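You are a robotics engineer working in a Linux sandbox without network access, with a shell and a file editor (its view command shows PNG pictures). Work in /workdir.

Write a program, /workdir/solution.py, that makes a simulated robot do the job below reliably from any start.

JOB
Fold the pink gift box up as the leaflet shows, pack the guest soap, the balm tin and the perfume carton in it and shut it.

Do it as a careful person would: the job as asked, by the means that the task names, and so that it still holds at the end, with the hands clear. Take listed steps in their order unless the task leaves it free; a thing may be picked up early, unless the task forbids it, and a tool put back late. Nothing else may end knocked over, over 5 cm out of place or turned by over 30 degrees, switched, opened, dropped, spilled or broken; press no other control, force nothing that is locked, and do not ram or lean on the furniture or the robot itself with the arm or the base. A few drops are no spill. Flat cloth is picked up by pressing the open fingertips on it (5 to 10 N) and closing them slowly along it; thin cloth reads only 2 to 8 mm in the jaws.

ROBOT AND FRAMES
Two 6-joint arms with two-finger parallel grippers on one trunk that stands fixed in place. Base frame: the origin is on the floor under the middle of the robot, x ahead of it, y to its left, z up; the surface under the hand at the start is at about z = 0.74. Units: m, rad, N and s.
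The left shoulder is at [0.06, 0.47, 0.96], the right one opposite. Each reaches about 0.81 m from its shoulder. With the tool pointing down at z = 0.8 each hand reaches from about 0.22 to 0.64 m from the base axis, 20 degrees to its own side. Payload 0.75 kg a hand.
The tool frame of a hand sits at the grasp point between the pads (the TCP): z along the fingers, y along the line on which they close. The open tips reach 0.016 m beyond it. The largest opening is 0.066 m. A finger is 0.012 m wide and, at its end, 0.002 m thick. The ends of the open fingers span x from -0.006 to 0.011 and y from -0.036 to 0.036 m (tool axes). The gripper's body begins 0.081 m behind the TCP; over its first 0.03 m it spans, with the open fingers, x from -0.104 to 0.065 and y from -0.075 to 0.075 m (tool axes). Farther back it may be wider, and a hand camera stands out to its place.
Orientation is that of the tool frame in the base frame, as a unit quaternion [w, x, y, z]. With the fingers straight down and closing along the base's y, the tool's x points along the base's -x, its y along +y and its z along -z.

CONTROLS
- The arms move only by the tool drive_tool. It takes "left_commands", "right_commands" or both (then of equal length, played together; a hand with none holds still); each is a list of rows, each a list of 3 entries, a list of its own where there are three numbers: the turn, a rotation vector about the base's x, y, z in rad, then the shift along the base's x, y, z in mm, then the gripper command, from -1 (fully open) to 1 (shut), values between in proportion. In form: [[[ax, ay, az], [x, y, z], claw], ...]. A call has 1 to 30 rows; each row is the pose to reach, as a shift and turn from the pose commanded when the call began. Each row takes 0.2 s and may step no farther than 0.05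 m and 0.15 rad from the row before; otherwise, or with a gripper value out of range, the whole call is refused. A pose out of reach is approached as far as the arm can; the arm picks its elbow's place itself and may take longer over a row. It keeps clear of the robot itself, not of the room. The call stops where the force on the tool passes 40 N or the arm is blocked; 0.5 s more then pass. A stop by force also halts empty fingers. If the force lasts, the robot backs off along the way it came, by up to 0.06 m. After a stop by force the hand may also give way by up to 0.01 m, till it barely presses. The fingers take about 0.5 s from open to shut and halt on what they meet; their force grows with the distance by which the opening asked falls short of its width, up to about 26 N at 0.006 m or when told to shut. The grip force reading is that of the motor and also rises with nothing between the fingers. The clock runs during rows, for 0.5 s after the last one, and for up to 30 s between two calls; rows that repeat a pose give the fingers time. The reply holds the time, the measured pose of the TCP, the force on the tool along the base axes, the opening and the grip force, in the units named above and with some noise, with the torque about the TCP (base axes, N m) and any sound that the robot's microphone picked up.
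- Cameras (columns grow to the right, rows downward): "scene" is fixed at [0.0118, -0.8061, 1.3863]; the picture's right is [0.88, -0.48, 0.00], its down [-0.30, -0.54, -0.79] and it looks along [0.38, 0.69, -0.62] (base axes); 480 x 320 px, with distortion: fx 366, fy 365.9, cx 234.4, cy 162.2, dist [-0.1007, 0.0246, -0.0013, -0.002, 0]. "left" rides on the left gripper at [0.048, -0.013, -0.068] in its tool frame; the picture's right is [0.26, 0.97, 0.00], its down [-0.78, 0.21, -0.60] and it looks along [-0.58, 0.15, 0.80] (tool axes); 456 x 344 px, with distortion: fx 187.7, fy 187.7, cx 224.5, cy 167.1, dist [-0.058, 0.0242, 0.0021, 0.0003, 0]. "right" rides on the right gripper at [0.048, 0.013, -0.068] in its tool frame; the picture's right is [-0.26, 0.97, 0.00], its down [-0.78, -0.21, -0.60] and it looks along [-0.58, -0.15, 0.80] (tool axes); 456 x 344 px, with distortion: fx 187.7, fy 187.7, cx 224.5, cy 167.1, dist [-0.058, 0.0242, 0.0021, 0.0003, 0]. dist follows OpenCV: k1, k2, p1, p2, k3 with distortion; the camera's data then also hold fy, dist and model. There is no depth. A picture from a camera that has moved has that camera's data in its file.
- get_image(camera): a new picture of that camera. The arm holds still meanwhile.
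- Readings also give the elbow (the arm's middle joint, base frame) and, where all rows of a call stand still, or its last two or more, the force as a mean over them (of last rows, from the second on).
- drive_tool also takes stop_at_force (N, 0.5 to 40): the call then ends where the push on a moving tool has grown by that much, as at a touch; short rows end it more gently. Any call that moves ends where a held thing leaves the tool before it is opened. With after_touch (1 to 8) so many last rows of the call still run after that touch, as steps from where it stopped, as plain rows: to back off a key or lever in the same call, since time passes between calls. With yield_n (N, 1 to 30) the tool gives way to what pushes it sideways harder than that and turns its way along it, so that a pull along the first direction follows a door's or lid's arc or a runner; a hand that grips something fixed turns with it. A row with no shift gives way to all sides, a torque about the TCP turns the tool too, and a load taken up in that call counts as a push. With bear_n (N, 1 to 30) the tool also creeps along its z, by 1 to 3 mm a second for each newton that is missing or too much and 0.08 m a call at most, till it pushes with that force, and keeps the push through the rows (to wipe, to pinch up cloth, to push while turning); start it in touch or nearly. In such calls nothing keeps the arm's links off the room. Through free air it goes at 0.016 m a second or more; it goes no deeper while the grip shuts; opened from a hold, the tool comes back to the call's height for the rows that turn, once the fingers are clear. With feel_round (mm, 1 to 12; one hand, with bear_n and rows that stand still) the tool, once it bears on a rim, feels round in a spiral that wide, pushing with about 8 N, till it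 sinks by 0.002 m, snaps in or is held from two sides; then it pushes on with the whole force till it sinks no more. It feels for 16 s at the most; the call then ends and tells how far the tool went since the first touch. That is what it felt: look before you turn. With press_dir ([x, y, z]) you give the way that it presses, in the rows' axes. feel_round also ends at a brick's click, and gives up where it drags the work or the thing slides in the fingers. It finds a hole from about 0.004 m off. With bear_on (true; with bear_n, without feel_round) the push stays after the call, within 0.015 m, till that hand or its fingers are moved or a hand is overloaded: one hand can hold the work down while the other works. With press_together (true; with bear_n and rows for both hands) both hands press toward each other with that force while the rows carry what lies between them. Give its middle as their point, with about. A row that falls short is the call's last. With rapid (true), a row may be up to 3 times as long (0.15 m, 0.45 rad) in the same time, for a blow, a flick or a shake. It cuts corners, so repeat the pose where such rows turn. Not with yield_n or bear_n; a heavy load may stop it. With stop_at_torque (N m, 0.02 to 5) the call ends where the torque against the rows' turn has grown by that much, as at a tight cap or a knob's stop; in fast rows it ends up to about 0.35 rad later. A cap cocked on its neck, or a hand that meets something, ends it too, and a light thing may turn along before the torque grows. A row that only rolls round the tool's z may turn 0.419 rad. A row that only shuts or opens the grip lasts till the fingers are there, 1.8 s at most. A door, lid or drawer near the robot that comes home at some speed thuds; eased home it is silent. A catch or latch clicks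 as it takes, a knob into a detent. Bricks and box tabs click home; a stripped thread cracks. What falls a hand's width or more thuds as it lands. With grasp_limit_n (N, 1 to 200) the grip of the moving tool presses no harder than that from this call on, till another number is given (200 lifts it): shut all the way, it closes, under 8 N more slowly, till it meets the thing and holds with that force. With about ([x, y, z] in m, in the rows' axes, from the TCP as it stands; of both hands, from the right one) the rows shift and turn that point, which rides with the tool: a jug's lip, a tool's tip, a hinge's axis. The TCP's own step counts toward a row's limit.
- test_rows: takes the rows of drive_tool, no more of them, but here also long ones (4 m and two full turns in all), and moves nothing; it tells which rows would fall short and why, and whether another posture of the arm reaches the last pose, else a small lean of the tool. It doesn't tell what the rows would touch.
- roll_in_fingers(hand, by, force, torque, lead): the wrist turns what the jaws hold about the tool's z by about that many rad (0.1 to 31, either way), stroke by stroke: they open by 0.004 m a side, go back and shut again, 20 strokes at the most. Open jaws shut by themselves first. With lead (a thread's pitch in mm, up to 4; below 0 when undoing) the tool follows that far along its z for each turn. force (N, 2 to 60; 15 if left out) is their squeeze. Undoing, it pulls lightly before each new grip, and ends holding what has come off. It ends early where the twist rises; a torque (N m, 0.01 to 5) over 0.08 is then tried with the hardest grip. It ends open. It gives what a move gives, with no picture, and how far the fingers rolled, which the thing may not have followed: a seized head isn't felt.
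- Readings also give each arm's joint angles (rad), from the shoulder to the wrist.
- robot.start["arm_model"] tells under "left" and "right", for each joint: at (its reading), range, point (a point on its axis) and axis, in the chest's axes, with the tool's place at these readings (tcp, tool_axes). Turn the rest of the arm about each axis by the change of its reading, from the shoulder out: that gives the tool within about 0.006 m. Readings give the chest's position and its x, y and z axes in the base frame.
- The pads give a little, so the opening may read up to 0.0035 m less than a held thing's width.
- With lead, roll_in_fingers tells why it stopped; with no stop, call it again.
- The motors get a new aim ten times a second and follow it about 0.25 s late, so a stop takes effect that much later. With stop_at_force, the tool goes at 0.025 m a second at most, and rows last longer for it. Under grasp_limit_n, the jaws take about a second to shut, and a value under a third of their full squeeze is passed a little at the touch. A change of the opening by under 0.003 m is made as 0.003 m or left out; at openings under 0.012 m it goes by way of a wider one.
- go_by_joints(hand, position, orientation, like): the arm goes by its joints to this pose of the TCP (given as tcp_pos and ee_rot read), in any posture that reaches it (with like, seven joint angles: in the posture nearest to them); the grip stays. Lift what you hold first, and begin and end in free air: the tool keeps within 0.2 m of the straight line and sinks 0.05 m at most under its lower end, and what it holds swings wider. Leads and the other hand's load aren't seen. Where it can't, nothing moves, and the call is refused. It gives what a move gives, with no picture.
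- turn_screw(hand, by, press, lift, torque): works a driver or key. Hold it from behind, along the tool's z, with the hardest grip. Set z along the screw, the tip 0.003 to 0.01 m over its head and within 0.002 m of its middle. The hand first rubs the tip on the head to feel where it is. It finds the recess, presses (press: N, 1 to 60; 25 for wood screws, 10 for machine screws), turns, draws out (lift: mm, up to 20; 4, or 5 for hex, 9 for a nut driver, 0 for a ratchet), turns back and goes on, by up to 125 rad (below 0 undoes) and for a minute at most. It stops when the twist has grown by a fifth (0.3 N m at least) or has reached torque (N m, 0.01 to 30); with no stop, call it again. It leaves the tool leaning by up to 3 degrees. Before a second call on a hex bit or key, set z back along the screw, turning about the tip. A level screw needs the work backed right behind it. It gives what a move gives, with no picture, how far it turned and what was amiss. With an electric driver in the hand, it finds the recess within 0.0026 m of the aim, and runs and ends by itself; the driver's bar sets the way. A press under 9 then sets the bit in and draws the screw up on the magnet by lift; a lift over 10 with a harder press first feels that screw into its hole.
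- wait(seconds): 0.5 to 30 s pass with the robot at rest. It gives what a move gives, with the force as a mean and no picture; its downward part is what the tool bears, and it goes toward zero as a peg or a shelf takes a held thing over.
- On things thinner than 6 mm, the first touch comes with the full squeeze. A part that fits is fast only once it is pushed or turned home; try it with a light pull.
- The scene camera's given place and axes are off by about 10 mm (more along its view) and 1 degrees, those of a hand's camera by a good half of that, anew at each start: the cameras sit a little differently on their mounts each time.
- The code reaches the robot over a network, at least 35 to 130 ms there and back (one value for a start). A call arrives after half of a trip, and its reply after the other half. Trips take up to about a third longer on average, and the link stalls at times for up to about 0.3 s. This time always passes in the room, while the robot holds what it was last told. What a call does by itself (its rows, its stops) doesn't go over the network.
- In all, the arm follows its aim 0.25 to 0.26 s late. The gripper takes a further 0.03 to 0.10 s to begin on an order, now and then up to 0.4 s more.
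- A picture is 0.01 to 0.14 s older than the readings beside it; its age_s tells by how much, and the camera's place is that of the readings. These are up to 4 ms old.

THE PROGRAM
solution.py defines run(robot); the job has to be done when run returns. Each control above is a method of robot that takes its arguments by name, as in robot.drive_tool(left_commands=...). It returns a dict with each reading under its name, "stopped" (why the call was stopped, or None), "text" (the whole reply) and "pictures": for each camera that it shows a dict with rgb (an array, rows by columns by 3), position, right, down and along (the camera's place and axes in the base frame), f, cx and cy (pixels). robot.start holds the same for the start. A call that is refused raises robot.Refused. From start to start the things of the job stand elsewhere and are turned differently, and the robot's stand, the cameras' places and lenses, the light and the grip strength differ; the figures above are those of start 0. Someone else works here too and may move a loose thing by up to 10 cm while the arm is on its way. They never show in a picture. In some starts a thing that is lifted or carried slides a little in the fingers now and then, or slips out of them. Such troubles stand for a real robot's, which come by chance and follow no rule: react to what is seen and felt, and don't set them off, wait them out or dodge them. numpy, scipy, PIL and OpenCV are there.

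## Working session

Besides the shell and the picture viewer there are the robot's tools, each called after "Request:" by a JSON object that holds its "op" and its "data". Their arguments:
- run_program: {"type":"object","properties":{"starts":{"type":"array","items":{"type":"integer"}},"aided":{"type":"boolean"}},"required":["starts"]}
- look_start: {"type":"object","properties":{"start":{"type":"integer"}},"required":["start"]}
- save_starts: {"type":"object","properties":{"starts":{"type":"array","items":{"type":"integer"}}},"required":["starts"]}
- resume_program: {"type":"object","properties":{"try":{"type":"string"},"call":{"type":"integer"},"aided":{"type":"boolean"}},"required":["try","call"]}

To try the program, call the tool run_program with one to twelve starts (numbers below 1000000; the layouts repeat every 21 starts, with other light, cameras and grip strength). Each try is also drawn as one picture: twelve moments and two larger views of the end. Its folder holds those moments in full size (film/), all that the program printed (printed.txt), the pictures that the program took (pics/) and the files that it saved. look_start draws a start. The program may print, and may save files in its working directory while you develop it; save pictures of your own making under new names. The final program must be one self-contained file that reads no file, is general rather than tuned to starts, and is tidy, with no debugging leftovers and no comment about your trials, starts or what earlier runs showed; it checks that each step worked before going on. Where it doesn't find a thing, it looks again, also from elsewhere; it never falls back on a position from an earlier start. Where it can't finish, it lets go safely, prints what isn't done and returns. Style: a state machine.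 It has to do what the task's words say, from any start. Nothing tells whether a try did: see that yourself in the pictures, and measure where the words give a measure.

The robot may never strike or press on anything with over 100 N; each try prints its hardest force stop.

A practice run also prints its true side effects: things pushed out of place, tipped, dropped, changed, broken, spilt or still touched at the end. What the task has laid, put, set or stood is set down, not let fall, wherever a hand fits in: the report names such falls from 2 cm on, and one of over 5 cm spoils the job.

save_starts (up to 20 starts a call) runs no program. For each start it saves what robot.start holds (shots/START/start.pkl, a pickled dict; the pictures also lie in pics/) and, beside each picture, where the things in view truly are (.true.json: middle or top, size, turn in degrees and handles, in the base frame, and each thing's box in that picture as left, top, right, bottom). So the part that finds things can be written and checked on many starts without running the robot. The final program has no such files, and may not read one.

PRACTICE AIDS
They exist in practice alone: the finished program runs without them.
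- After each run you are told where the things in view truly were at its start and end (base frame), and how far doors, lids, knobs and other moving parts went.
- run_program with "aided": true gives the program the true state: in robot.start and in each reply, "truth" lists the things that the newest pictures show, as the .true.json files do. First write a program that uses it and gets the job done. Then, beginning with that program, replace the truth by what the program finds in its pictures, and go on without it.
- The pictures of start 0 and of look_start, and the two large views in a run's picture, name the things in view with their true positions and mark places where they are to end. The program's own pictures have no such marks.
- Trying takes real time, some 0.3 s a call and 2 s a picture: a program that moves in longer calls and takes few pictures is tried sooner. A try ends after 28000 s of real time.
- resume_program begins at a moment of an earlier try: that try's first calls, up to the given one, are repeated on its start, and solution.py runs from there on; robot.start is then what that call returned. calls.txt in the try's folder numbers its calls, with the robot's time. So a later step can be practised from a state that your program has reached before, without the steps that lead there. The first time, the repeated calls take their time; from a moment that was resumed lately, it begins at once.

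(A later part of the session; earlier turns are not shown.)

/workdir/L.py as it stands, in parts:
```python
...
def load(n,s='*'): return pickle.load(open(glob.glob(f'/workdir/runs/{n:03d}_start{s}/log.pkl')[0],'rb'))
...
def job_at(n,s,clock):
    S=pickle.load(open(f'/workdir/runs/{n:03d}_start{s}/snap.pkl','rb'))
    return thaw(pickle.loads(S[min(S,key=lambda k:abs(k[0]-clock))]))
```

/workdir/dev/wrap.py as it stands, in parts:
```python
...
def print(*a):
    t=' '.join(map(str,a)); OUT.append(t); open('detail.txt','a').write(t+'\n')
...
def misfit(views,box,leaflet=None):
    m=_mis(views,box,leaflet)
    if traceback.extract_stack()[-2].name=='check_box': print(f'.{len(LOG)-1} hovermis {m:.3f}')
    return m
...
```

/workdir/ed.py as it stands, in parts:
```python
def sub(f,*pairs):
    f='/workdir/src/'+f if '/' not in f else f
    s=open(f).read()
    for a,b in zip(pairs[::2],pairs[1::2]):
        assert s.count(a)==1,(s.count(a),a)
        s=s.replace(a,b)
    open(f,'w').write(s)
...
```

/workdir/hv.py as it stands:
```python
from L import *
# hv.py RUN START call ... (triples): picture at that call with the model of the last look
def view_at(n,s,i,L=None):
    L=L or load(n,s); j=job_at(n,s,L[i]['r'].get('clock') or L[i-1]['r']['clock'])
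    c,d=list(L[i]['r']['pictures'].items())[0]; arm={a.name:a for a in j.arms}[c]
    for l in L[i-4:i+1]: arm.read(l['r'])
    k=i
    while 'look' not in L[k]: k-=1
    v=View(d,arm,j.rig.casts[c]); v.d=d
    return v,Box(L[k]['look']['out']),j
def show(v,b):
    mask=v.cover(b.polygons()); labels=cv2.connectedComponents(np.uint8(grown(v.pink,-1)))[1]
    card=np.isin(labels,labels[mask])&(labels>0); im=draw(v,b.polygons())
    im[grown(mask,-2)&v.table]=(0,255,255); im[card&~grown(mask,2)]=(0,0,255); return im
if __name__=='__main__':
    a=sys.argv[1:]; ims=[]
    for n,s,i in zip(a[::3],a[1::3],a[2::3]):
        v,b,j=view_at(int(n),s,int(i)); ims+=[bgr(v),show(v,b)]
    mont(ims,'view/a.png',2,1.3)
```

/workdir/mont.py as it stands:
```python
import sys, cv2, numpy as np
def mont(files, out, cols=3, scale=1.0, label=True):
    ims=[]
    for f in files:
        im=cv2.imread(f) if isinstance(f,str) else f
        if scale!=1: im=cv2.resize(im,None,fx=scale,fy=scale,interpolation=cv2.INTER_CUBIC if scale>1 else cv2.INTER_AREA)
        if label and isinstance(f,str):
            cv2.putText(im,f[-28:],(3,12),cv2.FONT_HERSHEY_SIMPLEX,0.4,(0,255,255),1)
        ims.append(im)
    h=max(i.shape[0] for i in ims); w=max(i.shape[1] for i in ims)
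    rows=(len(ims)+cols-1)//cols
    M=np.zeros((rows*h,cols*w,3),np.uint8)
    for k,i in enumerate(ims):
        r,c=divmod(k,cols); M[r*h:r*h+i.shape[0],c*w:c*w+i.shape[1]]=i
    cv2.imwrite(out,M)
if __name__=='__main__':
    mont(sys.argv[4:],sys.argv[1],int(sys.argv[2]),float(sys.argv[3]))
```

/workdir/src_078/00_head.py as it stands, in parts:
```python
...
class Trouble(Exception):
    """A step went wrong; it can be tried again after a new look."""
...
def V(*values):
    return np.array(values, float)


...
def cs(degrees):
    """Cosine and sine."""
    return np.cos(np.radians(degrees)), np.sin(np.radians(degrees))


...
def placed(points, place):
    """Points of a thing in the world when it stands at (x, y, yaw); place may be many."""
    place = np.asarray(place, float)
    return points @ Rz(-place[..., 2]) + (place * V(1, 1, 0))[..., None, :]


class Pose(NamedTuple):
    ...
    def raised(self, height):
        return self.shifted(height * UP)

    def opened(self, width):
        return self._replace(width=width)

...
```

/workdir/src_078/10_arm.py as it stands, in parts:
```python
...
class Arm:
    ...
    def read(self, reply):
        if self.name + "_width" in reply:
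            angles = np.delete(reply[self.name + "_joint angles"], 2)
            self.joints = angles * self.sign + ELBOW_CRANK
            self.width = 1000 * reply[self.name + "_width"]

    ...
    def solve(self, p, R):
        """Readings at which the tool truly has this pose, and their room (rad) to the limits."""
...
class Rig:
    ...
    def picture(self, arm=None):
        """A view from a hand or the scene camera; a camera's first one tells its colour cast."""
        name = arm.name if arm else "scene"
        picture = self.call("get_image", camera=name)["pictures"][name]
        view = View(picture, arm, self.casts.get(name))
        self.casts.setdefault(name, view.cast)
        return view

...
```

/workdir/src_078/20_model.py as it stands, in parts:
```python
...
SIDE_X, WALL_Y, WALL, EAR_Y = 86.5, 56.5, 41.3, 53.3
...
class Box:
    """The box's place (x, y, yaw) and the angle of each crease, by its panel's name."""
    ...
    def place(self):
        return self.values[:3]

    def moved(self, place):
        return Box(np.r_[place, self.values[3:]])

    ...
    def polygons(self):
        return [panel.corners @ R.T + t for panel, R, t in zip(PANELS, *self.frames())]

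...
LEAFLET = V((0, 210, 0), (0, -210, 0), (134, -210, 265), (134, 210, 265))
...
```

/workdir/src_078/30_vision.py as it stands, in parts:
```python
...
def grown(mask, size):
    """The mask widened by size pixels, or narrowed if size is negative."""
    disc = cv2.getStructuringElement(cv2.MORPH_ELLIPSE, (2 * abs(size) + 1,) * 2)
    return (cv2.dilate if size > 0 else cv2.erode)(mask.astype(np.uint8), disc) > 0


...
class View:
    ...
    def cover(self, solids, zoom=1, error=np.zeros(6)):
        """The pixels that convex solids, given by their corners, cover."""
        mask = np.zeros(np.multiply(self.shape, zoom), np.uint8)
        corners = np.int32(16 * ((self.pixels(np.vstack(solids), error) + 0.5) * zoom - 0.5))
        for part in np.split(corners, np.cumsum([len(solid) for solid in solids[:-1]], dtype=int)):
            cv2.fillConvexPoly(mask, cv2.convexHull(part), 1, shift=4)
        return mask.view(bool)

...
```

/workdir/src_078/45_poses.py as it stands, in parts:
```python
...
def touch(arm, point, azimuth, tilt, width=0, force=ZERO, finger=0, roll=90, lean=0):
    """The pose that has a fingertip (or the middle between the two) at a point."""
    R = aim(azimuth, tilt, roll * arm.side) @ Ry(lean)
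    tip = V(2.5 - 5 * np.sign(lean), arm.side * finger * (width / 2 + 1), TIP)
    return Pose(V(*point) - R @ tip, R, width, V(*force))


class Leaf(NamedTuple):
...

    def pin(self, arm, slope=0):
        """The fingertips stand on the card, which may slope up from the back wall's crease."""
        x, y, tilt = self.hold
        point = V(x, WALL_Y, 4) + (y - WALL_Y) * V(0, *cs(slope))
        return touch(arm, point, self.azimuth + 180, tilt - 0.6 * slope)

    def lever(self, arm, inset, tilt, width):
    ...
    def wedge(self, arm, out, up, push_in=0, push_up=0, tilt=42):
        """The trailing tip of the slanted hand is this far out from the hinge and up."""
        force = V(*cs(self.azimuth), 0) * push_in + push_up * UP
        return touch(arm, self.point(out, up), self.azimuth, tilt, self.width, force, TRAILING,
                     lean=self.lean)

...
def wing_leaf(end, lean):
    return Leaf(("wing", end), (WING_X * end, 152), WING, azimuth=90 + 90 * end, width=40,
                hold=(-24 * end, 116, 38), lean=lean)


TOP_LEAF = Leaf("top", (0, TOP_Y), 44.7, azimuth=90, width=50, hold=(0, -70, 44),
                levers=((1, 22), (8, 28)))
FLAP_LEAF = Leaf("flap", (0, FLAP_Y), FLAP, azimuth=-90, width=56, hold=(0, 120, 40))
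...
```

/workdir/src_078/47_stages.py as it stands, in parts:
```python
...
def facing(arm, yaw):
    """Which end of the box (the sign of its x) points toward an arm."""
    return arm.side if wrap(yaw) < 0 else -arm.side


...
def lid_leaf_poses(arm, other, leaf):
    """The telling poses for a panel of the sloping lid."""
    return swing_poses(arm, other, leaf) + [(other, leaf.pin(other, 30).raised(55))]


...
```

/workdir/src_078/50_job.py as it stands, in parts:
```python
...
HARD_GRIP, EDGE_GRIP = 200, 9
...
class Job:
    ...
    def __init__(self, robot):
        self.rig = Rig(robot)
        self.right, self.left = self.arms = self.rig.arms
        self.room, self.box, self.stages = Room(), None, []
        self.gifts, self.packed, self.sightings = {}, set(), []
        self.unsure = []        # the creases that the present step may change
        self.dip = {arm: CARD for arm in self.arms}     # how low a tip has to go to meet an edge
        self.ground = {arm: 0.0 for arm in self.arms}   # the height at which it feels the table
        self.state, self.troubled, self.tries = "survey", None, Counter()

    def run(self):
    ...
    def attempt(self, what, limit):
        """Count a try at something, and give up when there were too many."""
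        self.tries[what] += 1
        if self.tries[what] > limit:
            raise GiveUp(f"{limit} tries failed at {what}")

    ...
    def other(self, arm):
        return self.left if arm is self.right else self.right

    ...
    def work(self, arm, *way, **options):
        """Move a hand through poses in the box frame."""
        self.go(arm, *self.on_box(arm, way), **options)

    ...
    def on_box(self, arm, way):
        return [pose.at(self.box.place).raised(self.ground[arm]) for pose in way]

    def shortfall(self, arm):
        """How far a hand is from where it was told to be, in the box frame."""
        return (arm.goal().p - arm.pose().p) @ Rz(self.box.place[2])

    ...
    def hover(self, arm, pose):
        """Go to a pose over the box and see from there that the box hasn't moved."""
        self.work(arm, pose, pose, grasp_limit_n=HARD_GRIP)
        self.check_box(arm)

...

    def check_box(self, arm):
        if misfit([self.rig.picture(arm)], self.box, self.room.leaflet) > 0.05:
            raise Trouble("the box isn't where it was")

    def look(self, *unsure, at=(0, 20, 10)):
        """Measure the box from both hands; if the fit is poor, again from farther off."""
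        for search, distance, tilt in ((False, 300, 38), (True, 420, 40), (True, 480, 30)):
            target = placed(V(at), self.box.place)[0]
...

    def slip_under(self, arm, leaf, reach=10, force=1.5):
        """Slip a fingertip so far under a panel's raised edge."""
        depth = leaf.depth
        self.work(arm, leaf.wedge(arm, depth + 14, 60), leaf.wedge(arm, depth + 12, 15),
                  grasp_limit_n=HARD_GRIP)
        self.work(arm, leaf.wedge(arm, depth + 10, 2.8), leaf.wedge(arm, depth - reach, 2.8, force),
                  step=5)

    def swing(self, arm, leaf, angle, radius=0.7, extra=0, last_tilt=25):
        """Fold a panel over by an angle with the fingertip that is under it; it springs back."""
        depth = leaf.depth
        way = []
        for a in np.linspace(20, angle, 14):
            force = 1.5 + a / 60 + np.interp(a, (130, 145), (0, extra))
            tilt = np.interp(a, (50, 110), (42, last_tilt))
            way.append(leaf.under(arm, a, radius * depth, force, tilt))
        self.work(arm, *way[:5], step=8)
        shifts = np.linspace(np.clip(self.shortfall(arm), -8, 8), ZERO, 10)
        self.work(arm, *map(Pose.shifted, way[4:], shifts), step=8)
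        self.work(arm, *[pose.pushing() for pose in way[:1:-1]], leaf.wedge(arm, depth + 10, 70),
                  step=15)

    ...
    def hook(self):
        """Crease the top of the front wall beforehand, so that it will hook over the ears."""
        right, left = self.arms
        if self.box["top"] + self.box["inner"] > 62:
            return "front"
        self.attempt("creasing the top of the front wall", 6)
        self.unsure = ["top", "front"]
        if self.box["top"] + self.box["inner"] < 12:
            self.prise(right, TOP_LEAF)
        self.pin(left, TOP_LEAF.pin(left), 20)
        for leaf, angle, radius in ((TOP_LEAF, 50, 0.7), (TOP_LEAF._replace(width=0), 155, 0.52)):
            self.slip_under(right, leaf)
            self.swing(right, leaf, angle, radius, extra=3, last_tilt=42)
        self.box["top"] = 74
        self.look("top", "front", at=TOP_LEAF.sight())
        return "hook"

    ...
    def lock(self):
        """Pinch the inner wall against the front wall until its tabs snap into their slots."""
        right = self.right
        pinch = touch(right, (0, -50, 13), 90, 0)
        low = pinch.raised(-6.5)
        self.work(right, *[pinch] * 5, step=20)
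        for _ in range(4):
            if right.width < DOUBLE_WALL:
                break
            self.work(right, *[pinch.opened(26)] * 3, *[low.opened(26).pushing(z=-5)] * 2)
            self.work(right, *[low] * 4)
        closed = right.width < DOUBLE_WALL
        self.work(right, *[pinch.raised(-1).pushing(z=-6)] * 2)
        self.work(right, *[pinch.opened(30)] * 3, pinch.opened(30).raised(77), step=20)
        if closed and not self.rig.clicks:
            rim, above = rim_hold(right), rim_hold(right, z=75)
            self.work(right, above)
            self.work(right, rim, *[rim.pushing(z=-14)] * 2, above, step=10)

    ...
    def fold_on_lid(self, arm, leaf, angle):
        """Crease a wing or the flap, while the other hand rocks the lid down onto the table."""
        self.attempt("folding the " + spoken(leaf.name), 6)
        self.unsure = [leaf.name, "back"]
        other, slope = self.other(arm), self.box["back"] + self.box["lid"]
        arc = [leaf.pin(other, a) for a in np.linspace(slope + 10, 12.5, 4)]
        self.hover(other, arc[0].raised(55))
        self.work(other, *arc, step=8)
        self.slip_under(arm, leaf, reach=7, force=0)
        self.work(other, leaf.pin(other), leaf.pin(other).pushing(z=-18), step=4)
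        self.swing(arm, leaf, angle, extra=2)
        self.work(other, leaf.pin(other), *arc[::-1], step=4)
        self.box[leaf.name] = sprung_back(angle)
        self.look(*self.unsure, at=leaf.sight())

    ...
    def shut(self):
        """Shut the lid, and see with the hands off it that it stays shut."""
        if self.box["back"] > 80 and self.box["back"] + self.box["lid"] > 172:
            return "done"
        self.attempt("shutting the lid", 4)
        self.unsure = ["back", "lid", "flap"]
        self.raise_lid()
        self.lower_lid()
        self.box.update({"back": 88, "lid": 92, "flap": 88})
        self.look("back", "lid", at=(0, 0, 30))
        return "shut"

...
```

```bash
cd /workdir && cat > hs.py <<'P'
from hv import *
import re
def mis(v,box,leaflet,k):
    mask = v.cover(box.polygons())
    pink = v.pink & ~v.cover([placed(LEAFLET, leaflet)])
    labels = cv2.connectedComponents(np.uint8(grown(pink, -1)))[1]
    card = np.isin(labels, labels[mask]) & (labels > 0)
    return (np.count_nonzero(grown(mask, -k) & v.table | card & ~grown(mask, k))+10)/(np.count_nonzero(mask & v.pink)+10)
rows=[]
for n,s in ((78,1110),(78,1011),(78,1002),(78,202),(75,136)):
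    L=load(n,s); st=''
    for l in open(f'runs/{n:03d}_start{s}/detail.txt'):
        if l[0]=='[': st=l.split()[2]
        if 'hovermis' in l:
            i=int(l.split()[0][1:]); v,b,j=view_at(n,s,i,L); r=[]
            for k in (2,4,6):
                r.append([mis(v,b,j.room.leaflet,k)]+[sorted(mis(v,b.moved(b.place+d*V(*cs(a),0)),j.room.leaflet,k) for a in (20,110,200,290))[q] for d in (8,15,30) for q in (0,2)])
            rows.append((st,s,i,float(l.split()[2]),np.array(r)))
pickle.dump(rows,open('view/rows.pkl','wb'))
np.set_printoptions(precision=3)
for st in dict.fromkeys(r[0] for r in rows):
    a=np.array([r[4] for r in rows if r[0]==st and abs(r[4][0,0]-r[3])<0.02])
    print(st,len(a),*[f'| k{k}: true max {a[:,i,0].max():.3f} caught(worst,typ) {(a[:,i,1:]>0.04).mean(0).round(1)}' for i,k in enumerate((2,4,6))])
P
python3 hs.py
```

```text
sides 20 | k2: true max 0.029 caught(worst,typ) [0.  0.4 0.1 1.  1.  1. ] | k4: true max 0.019 caught(worst,typ) [0.  0.2 0.  1.  0.9 1. ] | k6: true max 0.012 caught(worst,typ) [0.  0.1 0.  1.  0.6 1. ]
ears 20 | k2: true max 0.039 caught(worst,typ) [0.  0.7 0.6 1.  1.  1. ] | k4: true max 0.029 caught(worst,typ) [0.  0.3 0.3 1.  1.  1. ] | k6: true max 0.022 caught(worst,typ) [0.  0.  0.1 0.8 1.  1. ]
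turn 34 | k2: true max 0.020 caught(worst,typ) [0.  0.5 0.1 1.  0.9 1. ] | k4: true max 0.016 caught(worst,typ) [0.  0.1 0.1 0.9 0.8 1. ] | k6: true max 0.014 caught(worst,typ) [0.  0.  0.  0.8 0.7 1. ]
hook 11 | k2: true max 0.014 caught(worst,typ) [0.  0.  0.  0.5 0.5 1. ] | k4: true max 0.013 caught(worst,typ) [0.  0.  0.  0.5 0.5 1. ] | k6: true max 0.013 caught(worst,typ) [0.  0.  0.  0.5 0.5 1. ]
front 5 | k2: true max 0.003 caught(worst,typ) [0.  0.  0.  0.  0.  0.2] | k4: true max 0.002 caught(worst,typ) [0.  0.  0.  0.  0.  0.2] | k6: true max 0.000 caught(worst,typ) [0. 0. 0. 0. 0. 0.]
tuck 10 | k2: true max 0.001 caught(worst,typ) [0.  0.7 0.2 0.8 1.  1. ] | k4: true max 0.000 caught(worst,typ) [0.  0.4 0.  0.8 1.  1. ] | k6: true max 0.000 caught(worst,typ) [0.  0.1 0.  0.8 1.  1. ]
back 5 | k2: true max 0.006 caught(worst,typ) [0.  0.2 0.2 1.  1.  1. ] | k4: true max 0.005 caught(worst,typ) [0. 0. 0. 1. 1. 1.] | k6: true max 0.004 caught(worst,typ) [0. 0. 0. 1. 1. 1.]
wings 16 | k2: true max 0.010 caught(worst,typ) [0.  0.9 0.9 1.  1.  1. ] | k4: true max 0.002 caught(worst,typ) [0.  0.4 0.2 1.  1.  1. ] | k6: true max 0.001 caught(worst,typ) [0.  0.  0.2 1.  1.  1. ]
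flap 4 | k2: true max 0.008 caught(worst,typ) [0.  0.  0.  0.5 0.8 1. ] | k4: true max 0.003 caught(worst,typ) [0.  0.  0.  0.5 0.5 1. ] | k6: true max 0.001 caught(worst,typ) [0.  0.  0.  0.2 0.5 1. ]
pack 12 | k2: true max 0.032 caught(worst,typ) [0.1 0.7 0.6 1.  1.  1. ] | k4: true max 0.013 caught(worst,typ) [0.  0.2 0.3 1.  1.  1. ] | k6: true max 0.003 caught(worst,typ) [0.  0.2 0.2 1.  1.  1. ]
shut 7 | k2: true max 0.074 caught(worst,typ) [0.1 0.9 0.6 1.  0.7 1. ] | k4: true max 0.039 caught(worst,typ) [0.  0.6 0.  0.9 0.4 1. ] | k6: true max 0.013 caught(worst,typ) [0.  0.  0.  0.9 0.3 1. ]
```

```bash
cd /workdir && cat > je.py <<'P'
from L import *
import re
for n,s in ((78,1110),(78,1127),(78,202),(75,138)):
    L=load(n,s); h=0
    for l in open(f'runs/{n:03d}_start{s}/detail.txt'):
        if l[0]=='[': st=l.split()[2]; clock=float(l.split()[1])
        if h and 'fold_on_lid' in l:
            i=int(l.split()[0][1:]); j=job_at(n,s,clock); arm=j.right if l.split()[2][0]=='r' else j.left
            k=i
            while 'look' not in L[k]: k-=1
            j.box=Box(L[k]['look']['out'])
            leaf=FLAP_LEAF if st=='flap' else wing_leaf(facing(j.other(arm),j.box.place[2]),0); slope=j.box['back']+j.box['lid']
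            arc=[leaf.pin(arm,a) for a in np.linspace(slope+10,12.5,4)]; arc=j.on_box(arm,[arc[0].raised(55)]+arc)
            q=np.array([arm.solve(p.p,p.R)[0] for p in arc]); arm.read(L[i]['r'])
            print(s,st,arm.name,re.search(r'e\[.*?\]',l)[0],'err',np.int32(1000*(arm.joints-q[-1])),'d1',np.int32(1000*(q[1]-q[0])),'dlast',np.int32(1000*(q[-1]-q[-2])))
        h='hovermis' in l
P
python3 je.py
```

```text
1110 wings left e[-2.6 -1.2 -7.4] err [ 1 10  1  2  0  0] d1 [   0   72   45  -17 -111   40] dlast [ 15  -2  44 -81 -50  79]
1110 wings right e[3.4 -2.5 -6.9] err [-1  5  9 -3  0 -1] d1 [   0   68   51   14 -115  -37] dlast [-18  -2  51  93 -57 -90]
1110 wings right e[2.5 0. -7.1] err [  0  15 -10 -13   6   9] d1 [   0   69   49   15 -114  -37] dlast [-18  -3  50  91 -56 -88]
1110 flap right e[-1.9 -3.5 -5.4] err [ 0  2  8 -1  3 -1] d1 [   0   69   49   16 -115  -32] dlast [ -9  -9  66  96 -86 -95]
1127 wings left e[-1.6 -0.8 -5.4] err [ 0  9 -4  6  5  1] d1 [   0   69   49  -13 -116   28] dlast [ 12 -14  69 -84 -85  85]
1127 wings right e[1.5 0.8 -0.7] err [ -2   2  -6 -11   6   5] d1 [   0  101   25   44 -116  -67] dlast [ -22   17   16  107  -11 -112]
1127 flap right e[-1. -2.6 -3.2] err [ 0  0  8 -4 -3  4] d1 [   0   84   31   28 -110  -46] dlast [ -12    3   42  117  -56 -116]
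202 wings left e[-2. -0.8 -6.3] err [  0  13 -10  10   9 -10] d1 [   0   71   47  -15 -114   36] dlast [ 18  -2  51 -96 -58  94]
202 wings right e[1.9 -0.9 -7.4] err [ 0 14 -6 -7  3  0] d1 [   0   67   52   14 -116  -35] dlast [-19  -3  54 101 -62 -98]
202 flap right e[-0.2 -3.1 -5.9] err [-2  9 -3 -6  8 -3] d1 [   0   64   59   13 -120  -30] dlast [ -11  -11   75  109  -97 -107]
138 wings left e[-1.2 0.7 0.2] err [  1   0  -2  12   2 -13] d1 [   0  104   25  -53 -119   73] dlast [  21   13   24 -134  -22  142]
138 wings right e[2.1 0.2 -6.4] err [ -1  14 -10 -10   8   8] d1 [   0   70   48   15 -115  -32] dlast [ -16   -8   62   99  -75 -100]
138 flap right e[0.4 -2. -8. ] err [-1 16 -9 -5  5  2] d1 [   0   66   54   15 -117  -32] dlast [ -9 -11  69  96 -88 -94]
```

```bash
cd /workdir && cat ed.py && python3 - <<'P'
from ed import *
sub('src/45_poses.py',
'''    def pin(self, arm, slope=0):
        """The fingertips stand on the card, which may slope up from the back wall's crease."""
        x, y, tilt = self.hold
        point = V(x, WALL_Y, 4) + (y - WALL_Y) * V(0, *cs(slope))
        return touch(arm, point, self.azimuth + 180, tilt - 0.6 * slope)
''',
'''    def pin(self, arm, slope=0, steeper=0):
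        """The fingertips stand on the card, which may slope up from the back wall's crease."""
        x, y, tilt = self.hold
        point = V(x, WALL_Y, 4) + (y - WALL_Y) * V(0, *cs(slope))
        return touch(arm, point, self.azimuth + 180, tilt - steeper)

    def over_slope(self, arm):
        """Where the pinning hand waits over the sloping lid."""
        return self.pin(arm, 30, 18).raised(55)
''',
'levers=((1, 22), (8, 28)))','levers=((5, 21), (12, 27)))',
'[(other, leaf.pin(other, 30).raised(55))]','[(other, leaf.over_slope(other))]')
sub('src/50_job.py',
'''    def check_box(self, arm):
        if misfit([self.rig.picture(arm)], self.box, self.room.leaflet) > 0.05:
            raise Trouble("the box isn't where it was")
''',
'''    def check_box(self, arm):
        """See that the box hasn't moved; each alarm in a state makes the test more lenient."""
        limit = 0.05 + 0.03 * self.alarms[self.state]
        if misfit([self.rig.picture(arm)], self.box, self.room.leaflet) > limit:
            self.alarms[self.state] += 1
            raise Trouble("the box isn't where it was")
''',
'''        self.state, self.troubled, self.tries = "survey", None, Counter()
''',
'''        self.state, self.troubled = "survey", None
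        self.tries, self.alarms = Counter(), Counter()
''',
'''    def slip_under(self, arm, leaf, reach=10, force=1.5):
        """Slip a fingertip so far under a panel's raised edge."""
        depth = leaf.depth
        self.work(arm, leaf.wedge(arm, depth + 14, 60), leaf.wedge(arm, depth + 12, 15),
                  grasp_limit_n=HARD_GRIP)
        self.work(arm, leaf.wedge(arm, depth + 10, 2.8), leaf.wedge(arm, depth - reach, 2.8, force),
                  step=5)
''',
'''    def slip_under(self, arm, leaf, height=3, force=1.5):
        """Slip a fingertip under a panel's raised edge; a little higher if it drags."""
        depth = leaf.depth
        self.work(arm, leaf.wedge(arm, depth + 14, 60), leaf.wedge(arm, depth + 12, 15),
                  grasp_limit_n=HARD_GRIP)
        under = leaf.wedge(arm, depth - 10, height, force)
        self.work(arm, leaf.wedge(arm, depth + 10, height), under, step=5)
        if self.shortfall(arm)[:2] @ cs(leaf.azimuth) > 6:
            self.work(arm, *[under.raised(2)] * 2)
''',
'''            way.append(leaf.under(arm, a, radius * depth, force, tilt))
''',
'''            share = np.interp(a, (45, 90), (0.7, radius))
            way.append(leaf.under(arm, a, share * depth, force, tilt))
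''',
'''        for leaf, angle, radius in ((TOP_LEAF, 50, 0.7), (TOP_LEAF._replace(width=0), 155, 0.52)):
            self.slip_under(right, leaf)
            self.swing(right, leaf, angle, radius, extra=3, last_tilt=42)
''',
'''        self.slip_under(right, TOP_LEAF)
        self.swing(right, TOP_LEAF, 50)
        narrow = TOP_LEAF._replace(width=0)
        self.slip_under(right, narrow, height=7, force=0.5)
        self.swing(right, narrow, 155, radius=0.52, extra=3, last_tilt=42)
''',
'''        self.work(right, *[pinch.opened(30)] * 3, pinch.opened(30).raised(77), step=20)
''',
'''        self.work(right, *[pinch.opened(60)] * 4, pinch.opened(60).raised(77), step=20)
''',
'''        arc = [leaf.pin(other, a) for a in np.linspace(slope + 10, 12.5, 4)]
        self.hover(other, arc[0].raised(55))
        self.work(other, *arc, step=8)
        self.slip_under(arm, leaf, reach=7, force=0)
''',
'''        arc = [leaf.pin(other, a, 7) for a in np.linspace(slope + 10, 12, 4)]
        self.hover(other, leaf.over_slope(other))
        self.work(other, *arc, step=8)
        self.slip_under(arm, leaf, height=7, force=0)
''',
'''        self.work(other, leaf.pin(other), *arc[::-1], step=4)
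''',
'''        self.work(other, leaf.pin(other), *arc[::-1], step=4)
        self.work(other, leaf.over_slope(other))
''',
'self.attempt("shutting the lid", 4)','self.attempt("shutting the lid", 6)')
P
./mk.sh src/*.py dev/wrap.py dev/x1.py; awk 'length>100' src/*.py
```

```text
def sub(f,*pairs):
    f='/workdir/src/'+f if '/' not in f else f
    s=open(f).read()
    for a,b in zip(pairs[::2],pairs[1::2]):
        assert s.count(a)==1,(s.count(a),a)
        s=s.replace(a,b)
    open(f,'w').write(s)
def between(f,a,b,new):
    f='/workdir/src/'+f if '/' not in f else f
    s=open(f).read(); assert s.count(a)==1,(s.count(a),a)
    i=s.index(a); j=s.index(b,i+len(a)); open(f,'w').write(s[:i]+new+s[j:])Traceback (most recent call last):
  File "<stdin>", line 2, in <module>
  File "/workdir/ed.py", line 5, in sub
    assert s.count(a)==1,(s.count(a),a)
           ^^^^^^^^^^^^^
AssertionError: (0, '[(other, leaf.pin(other, 30).raised(55))]')
```

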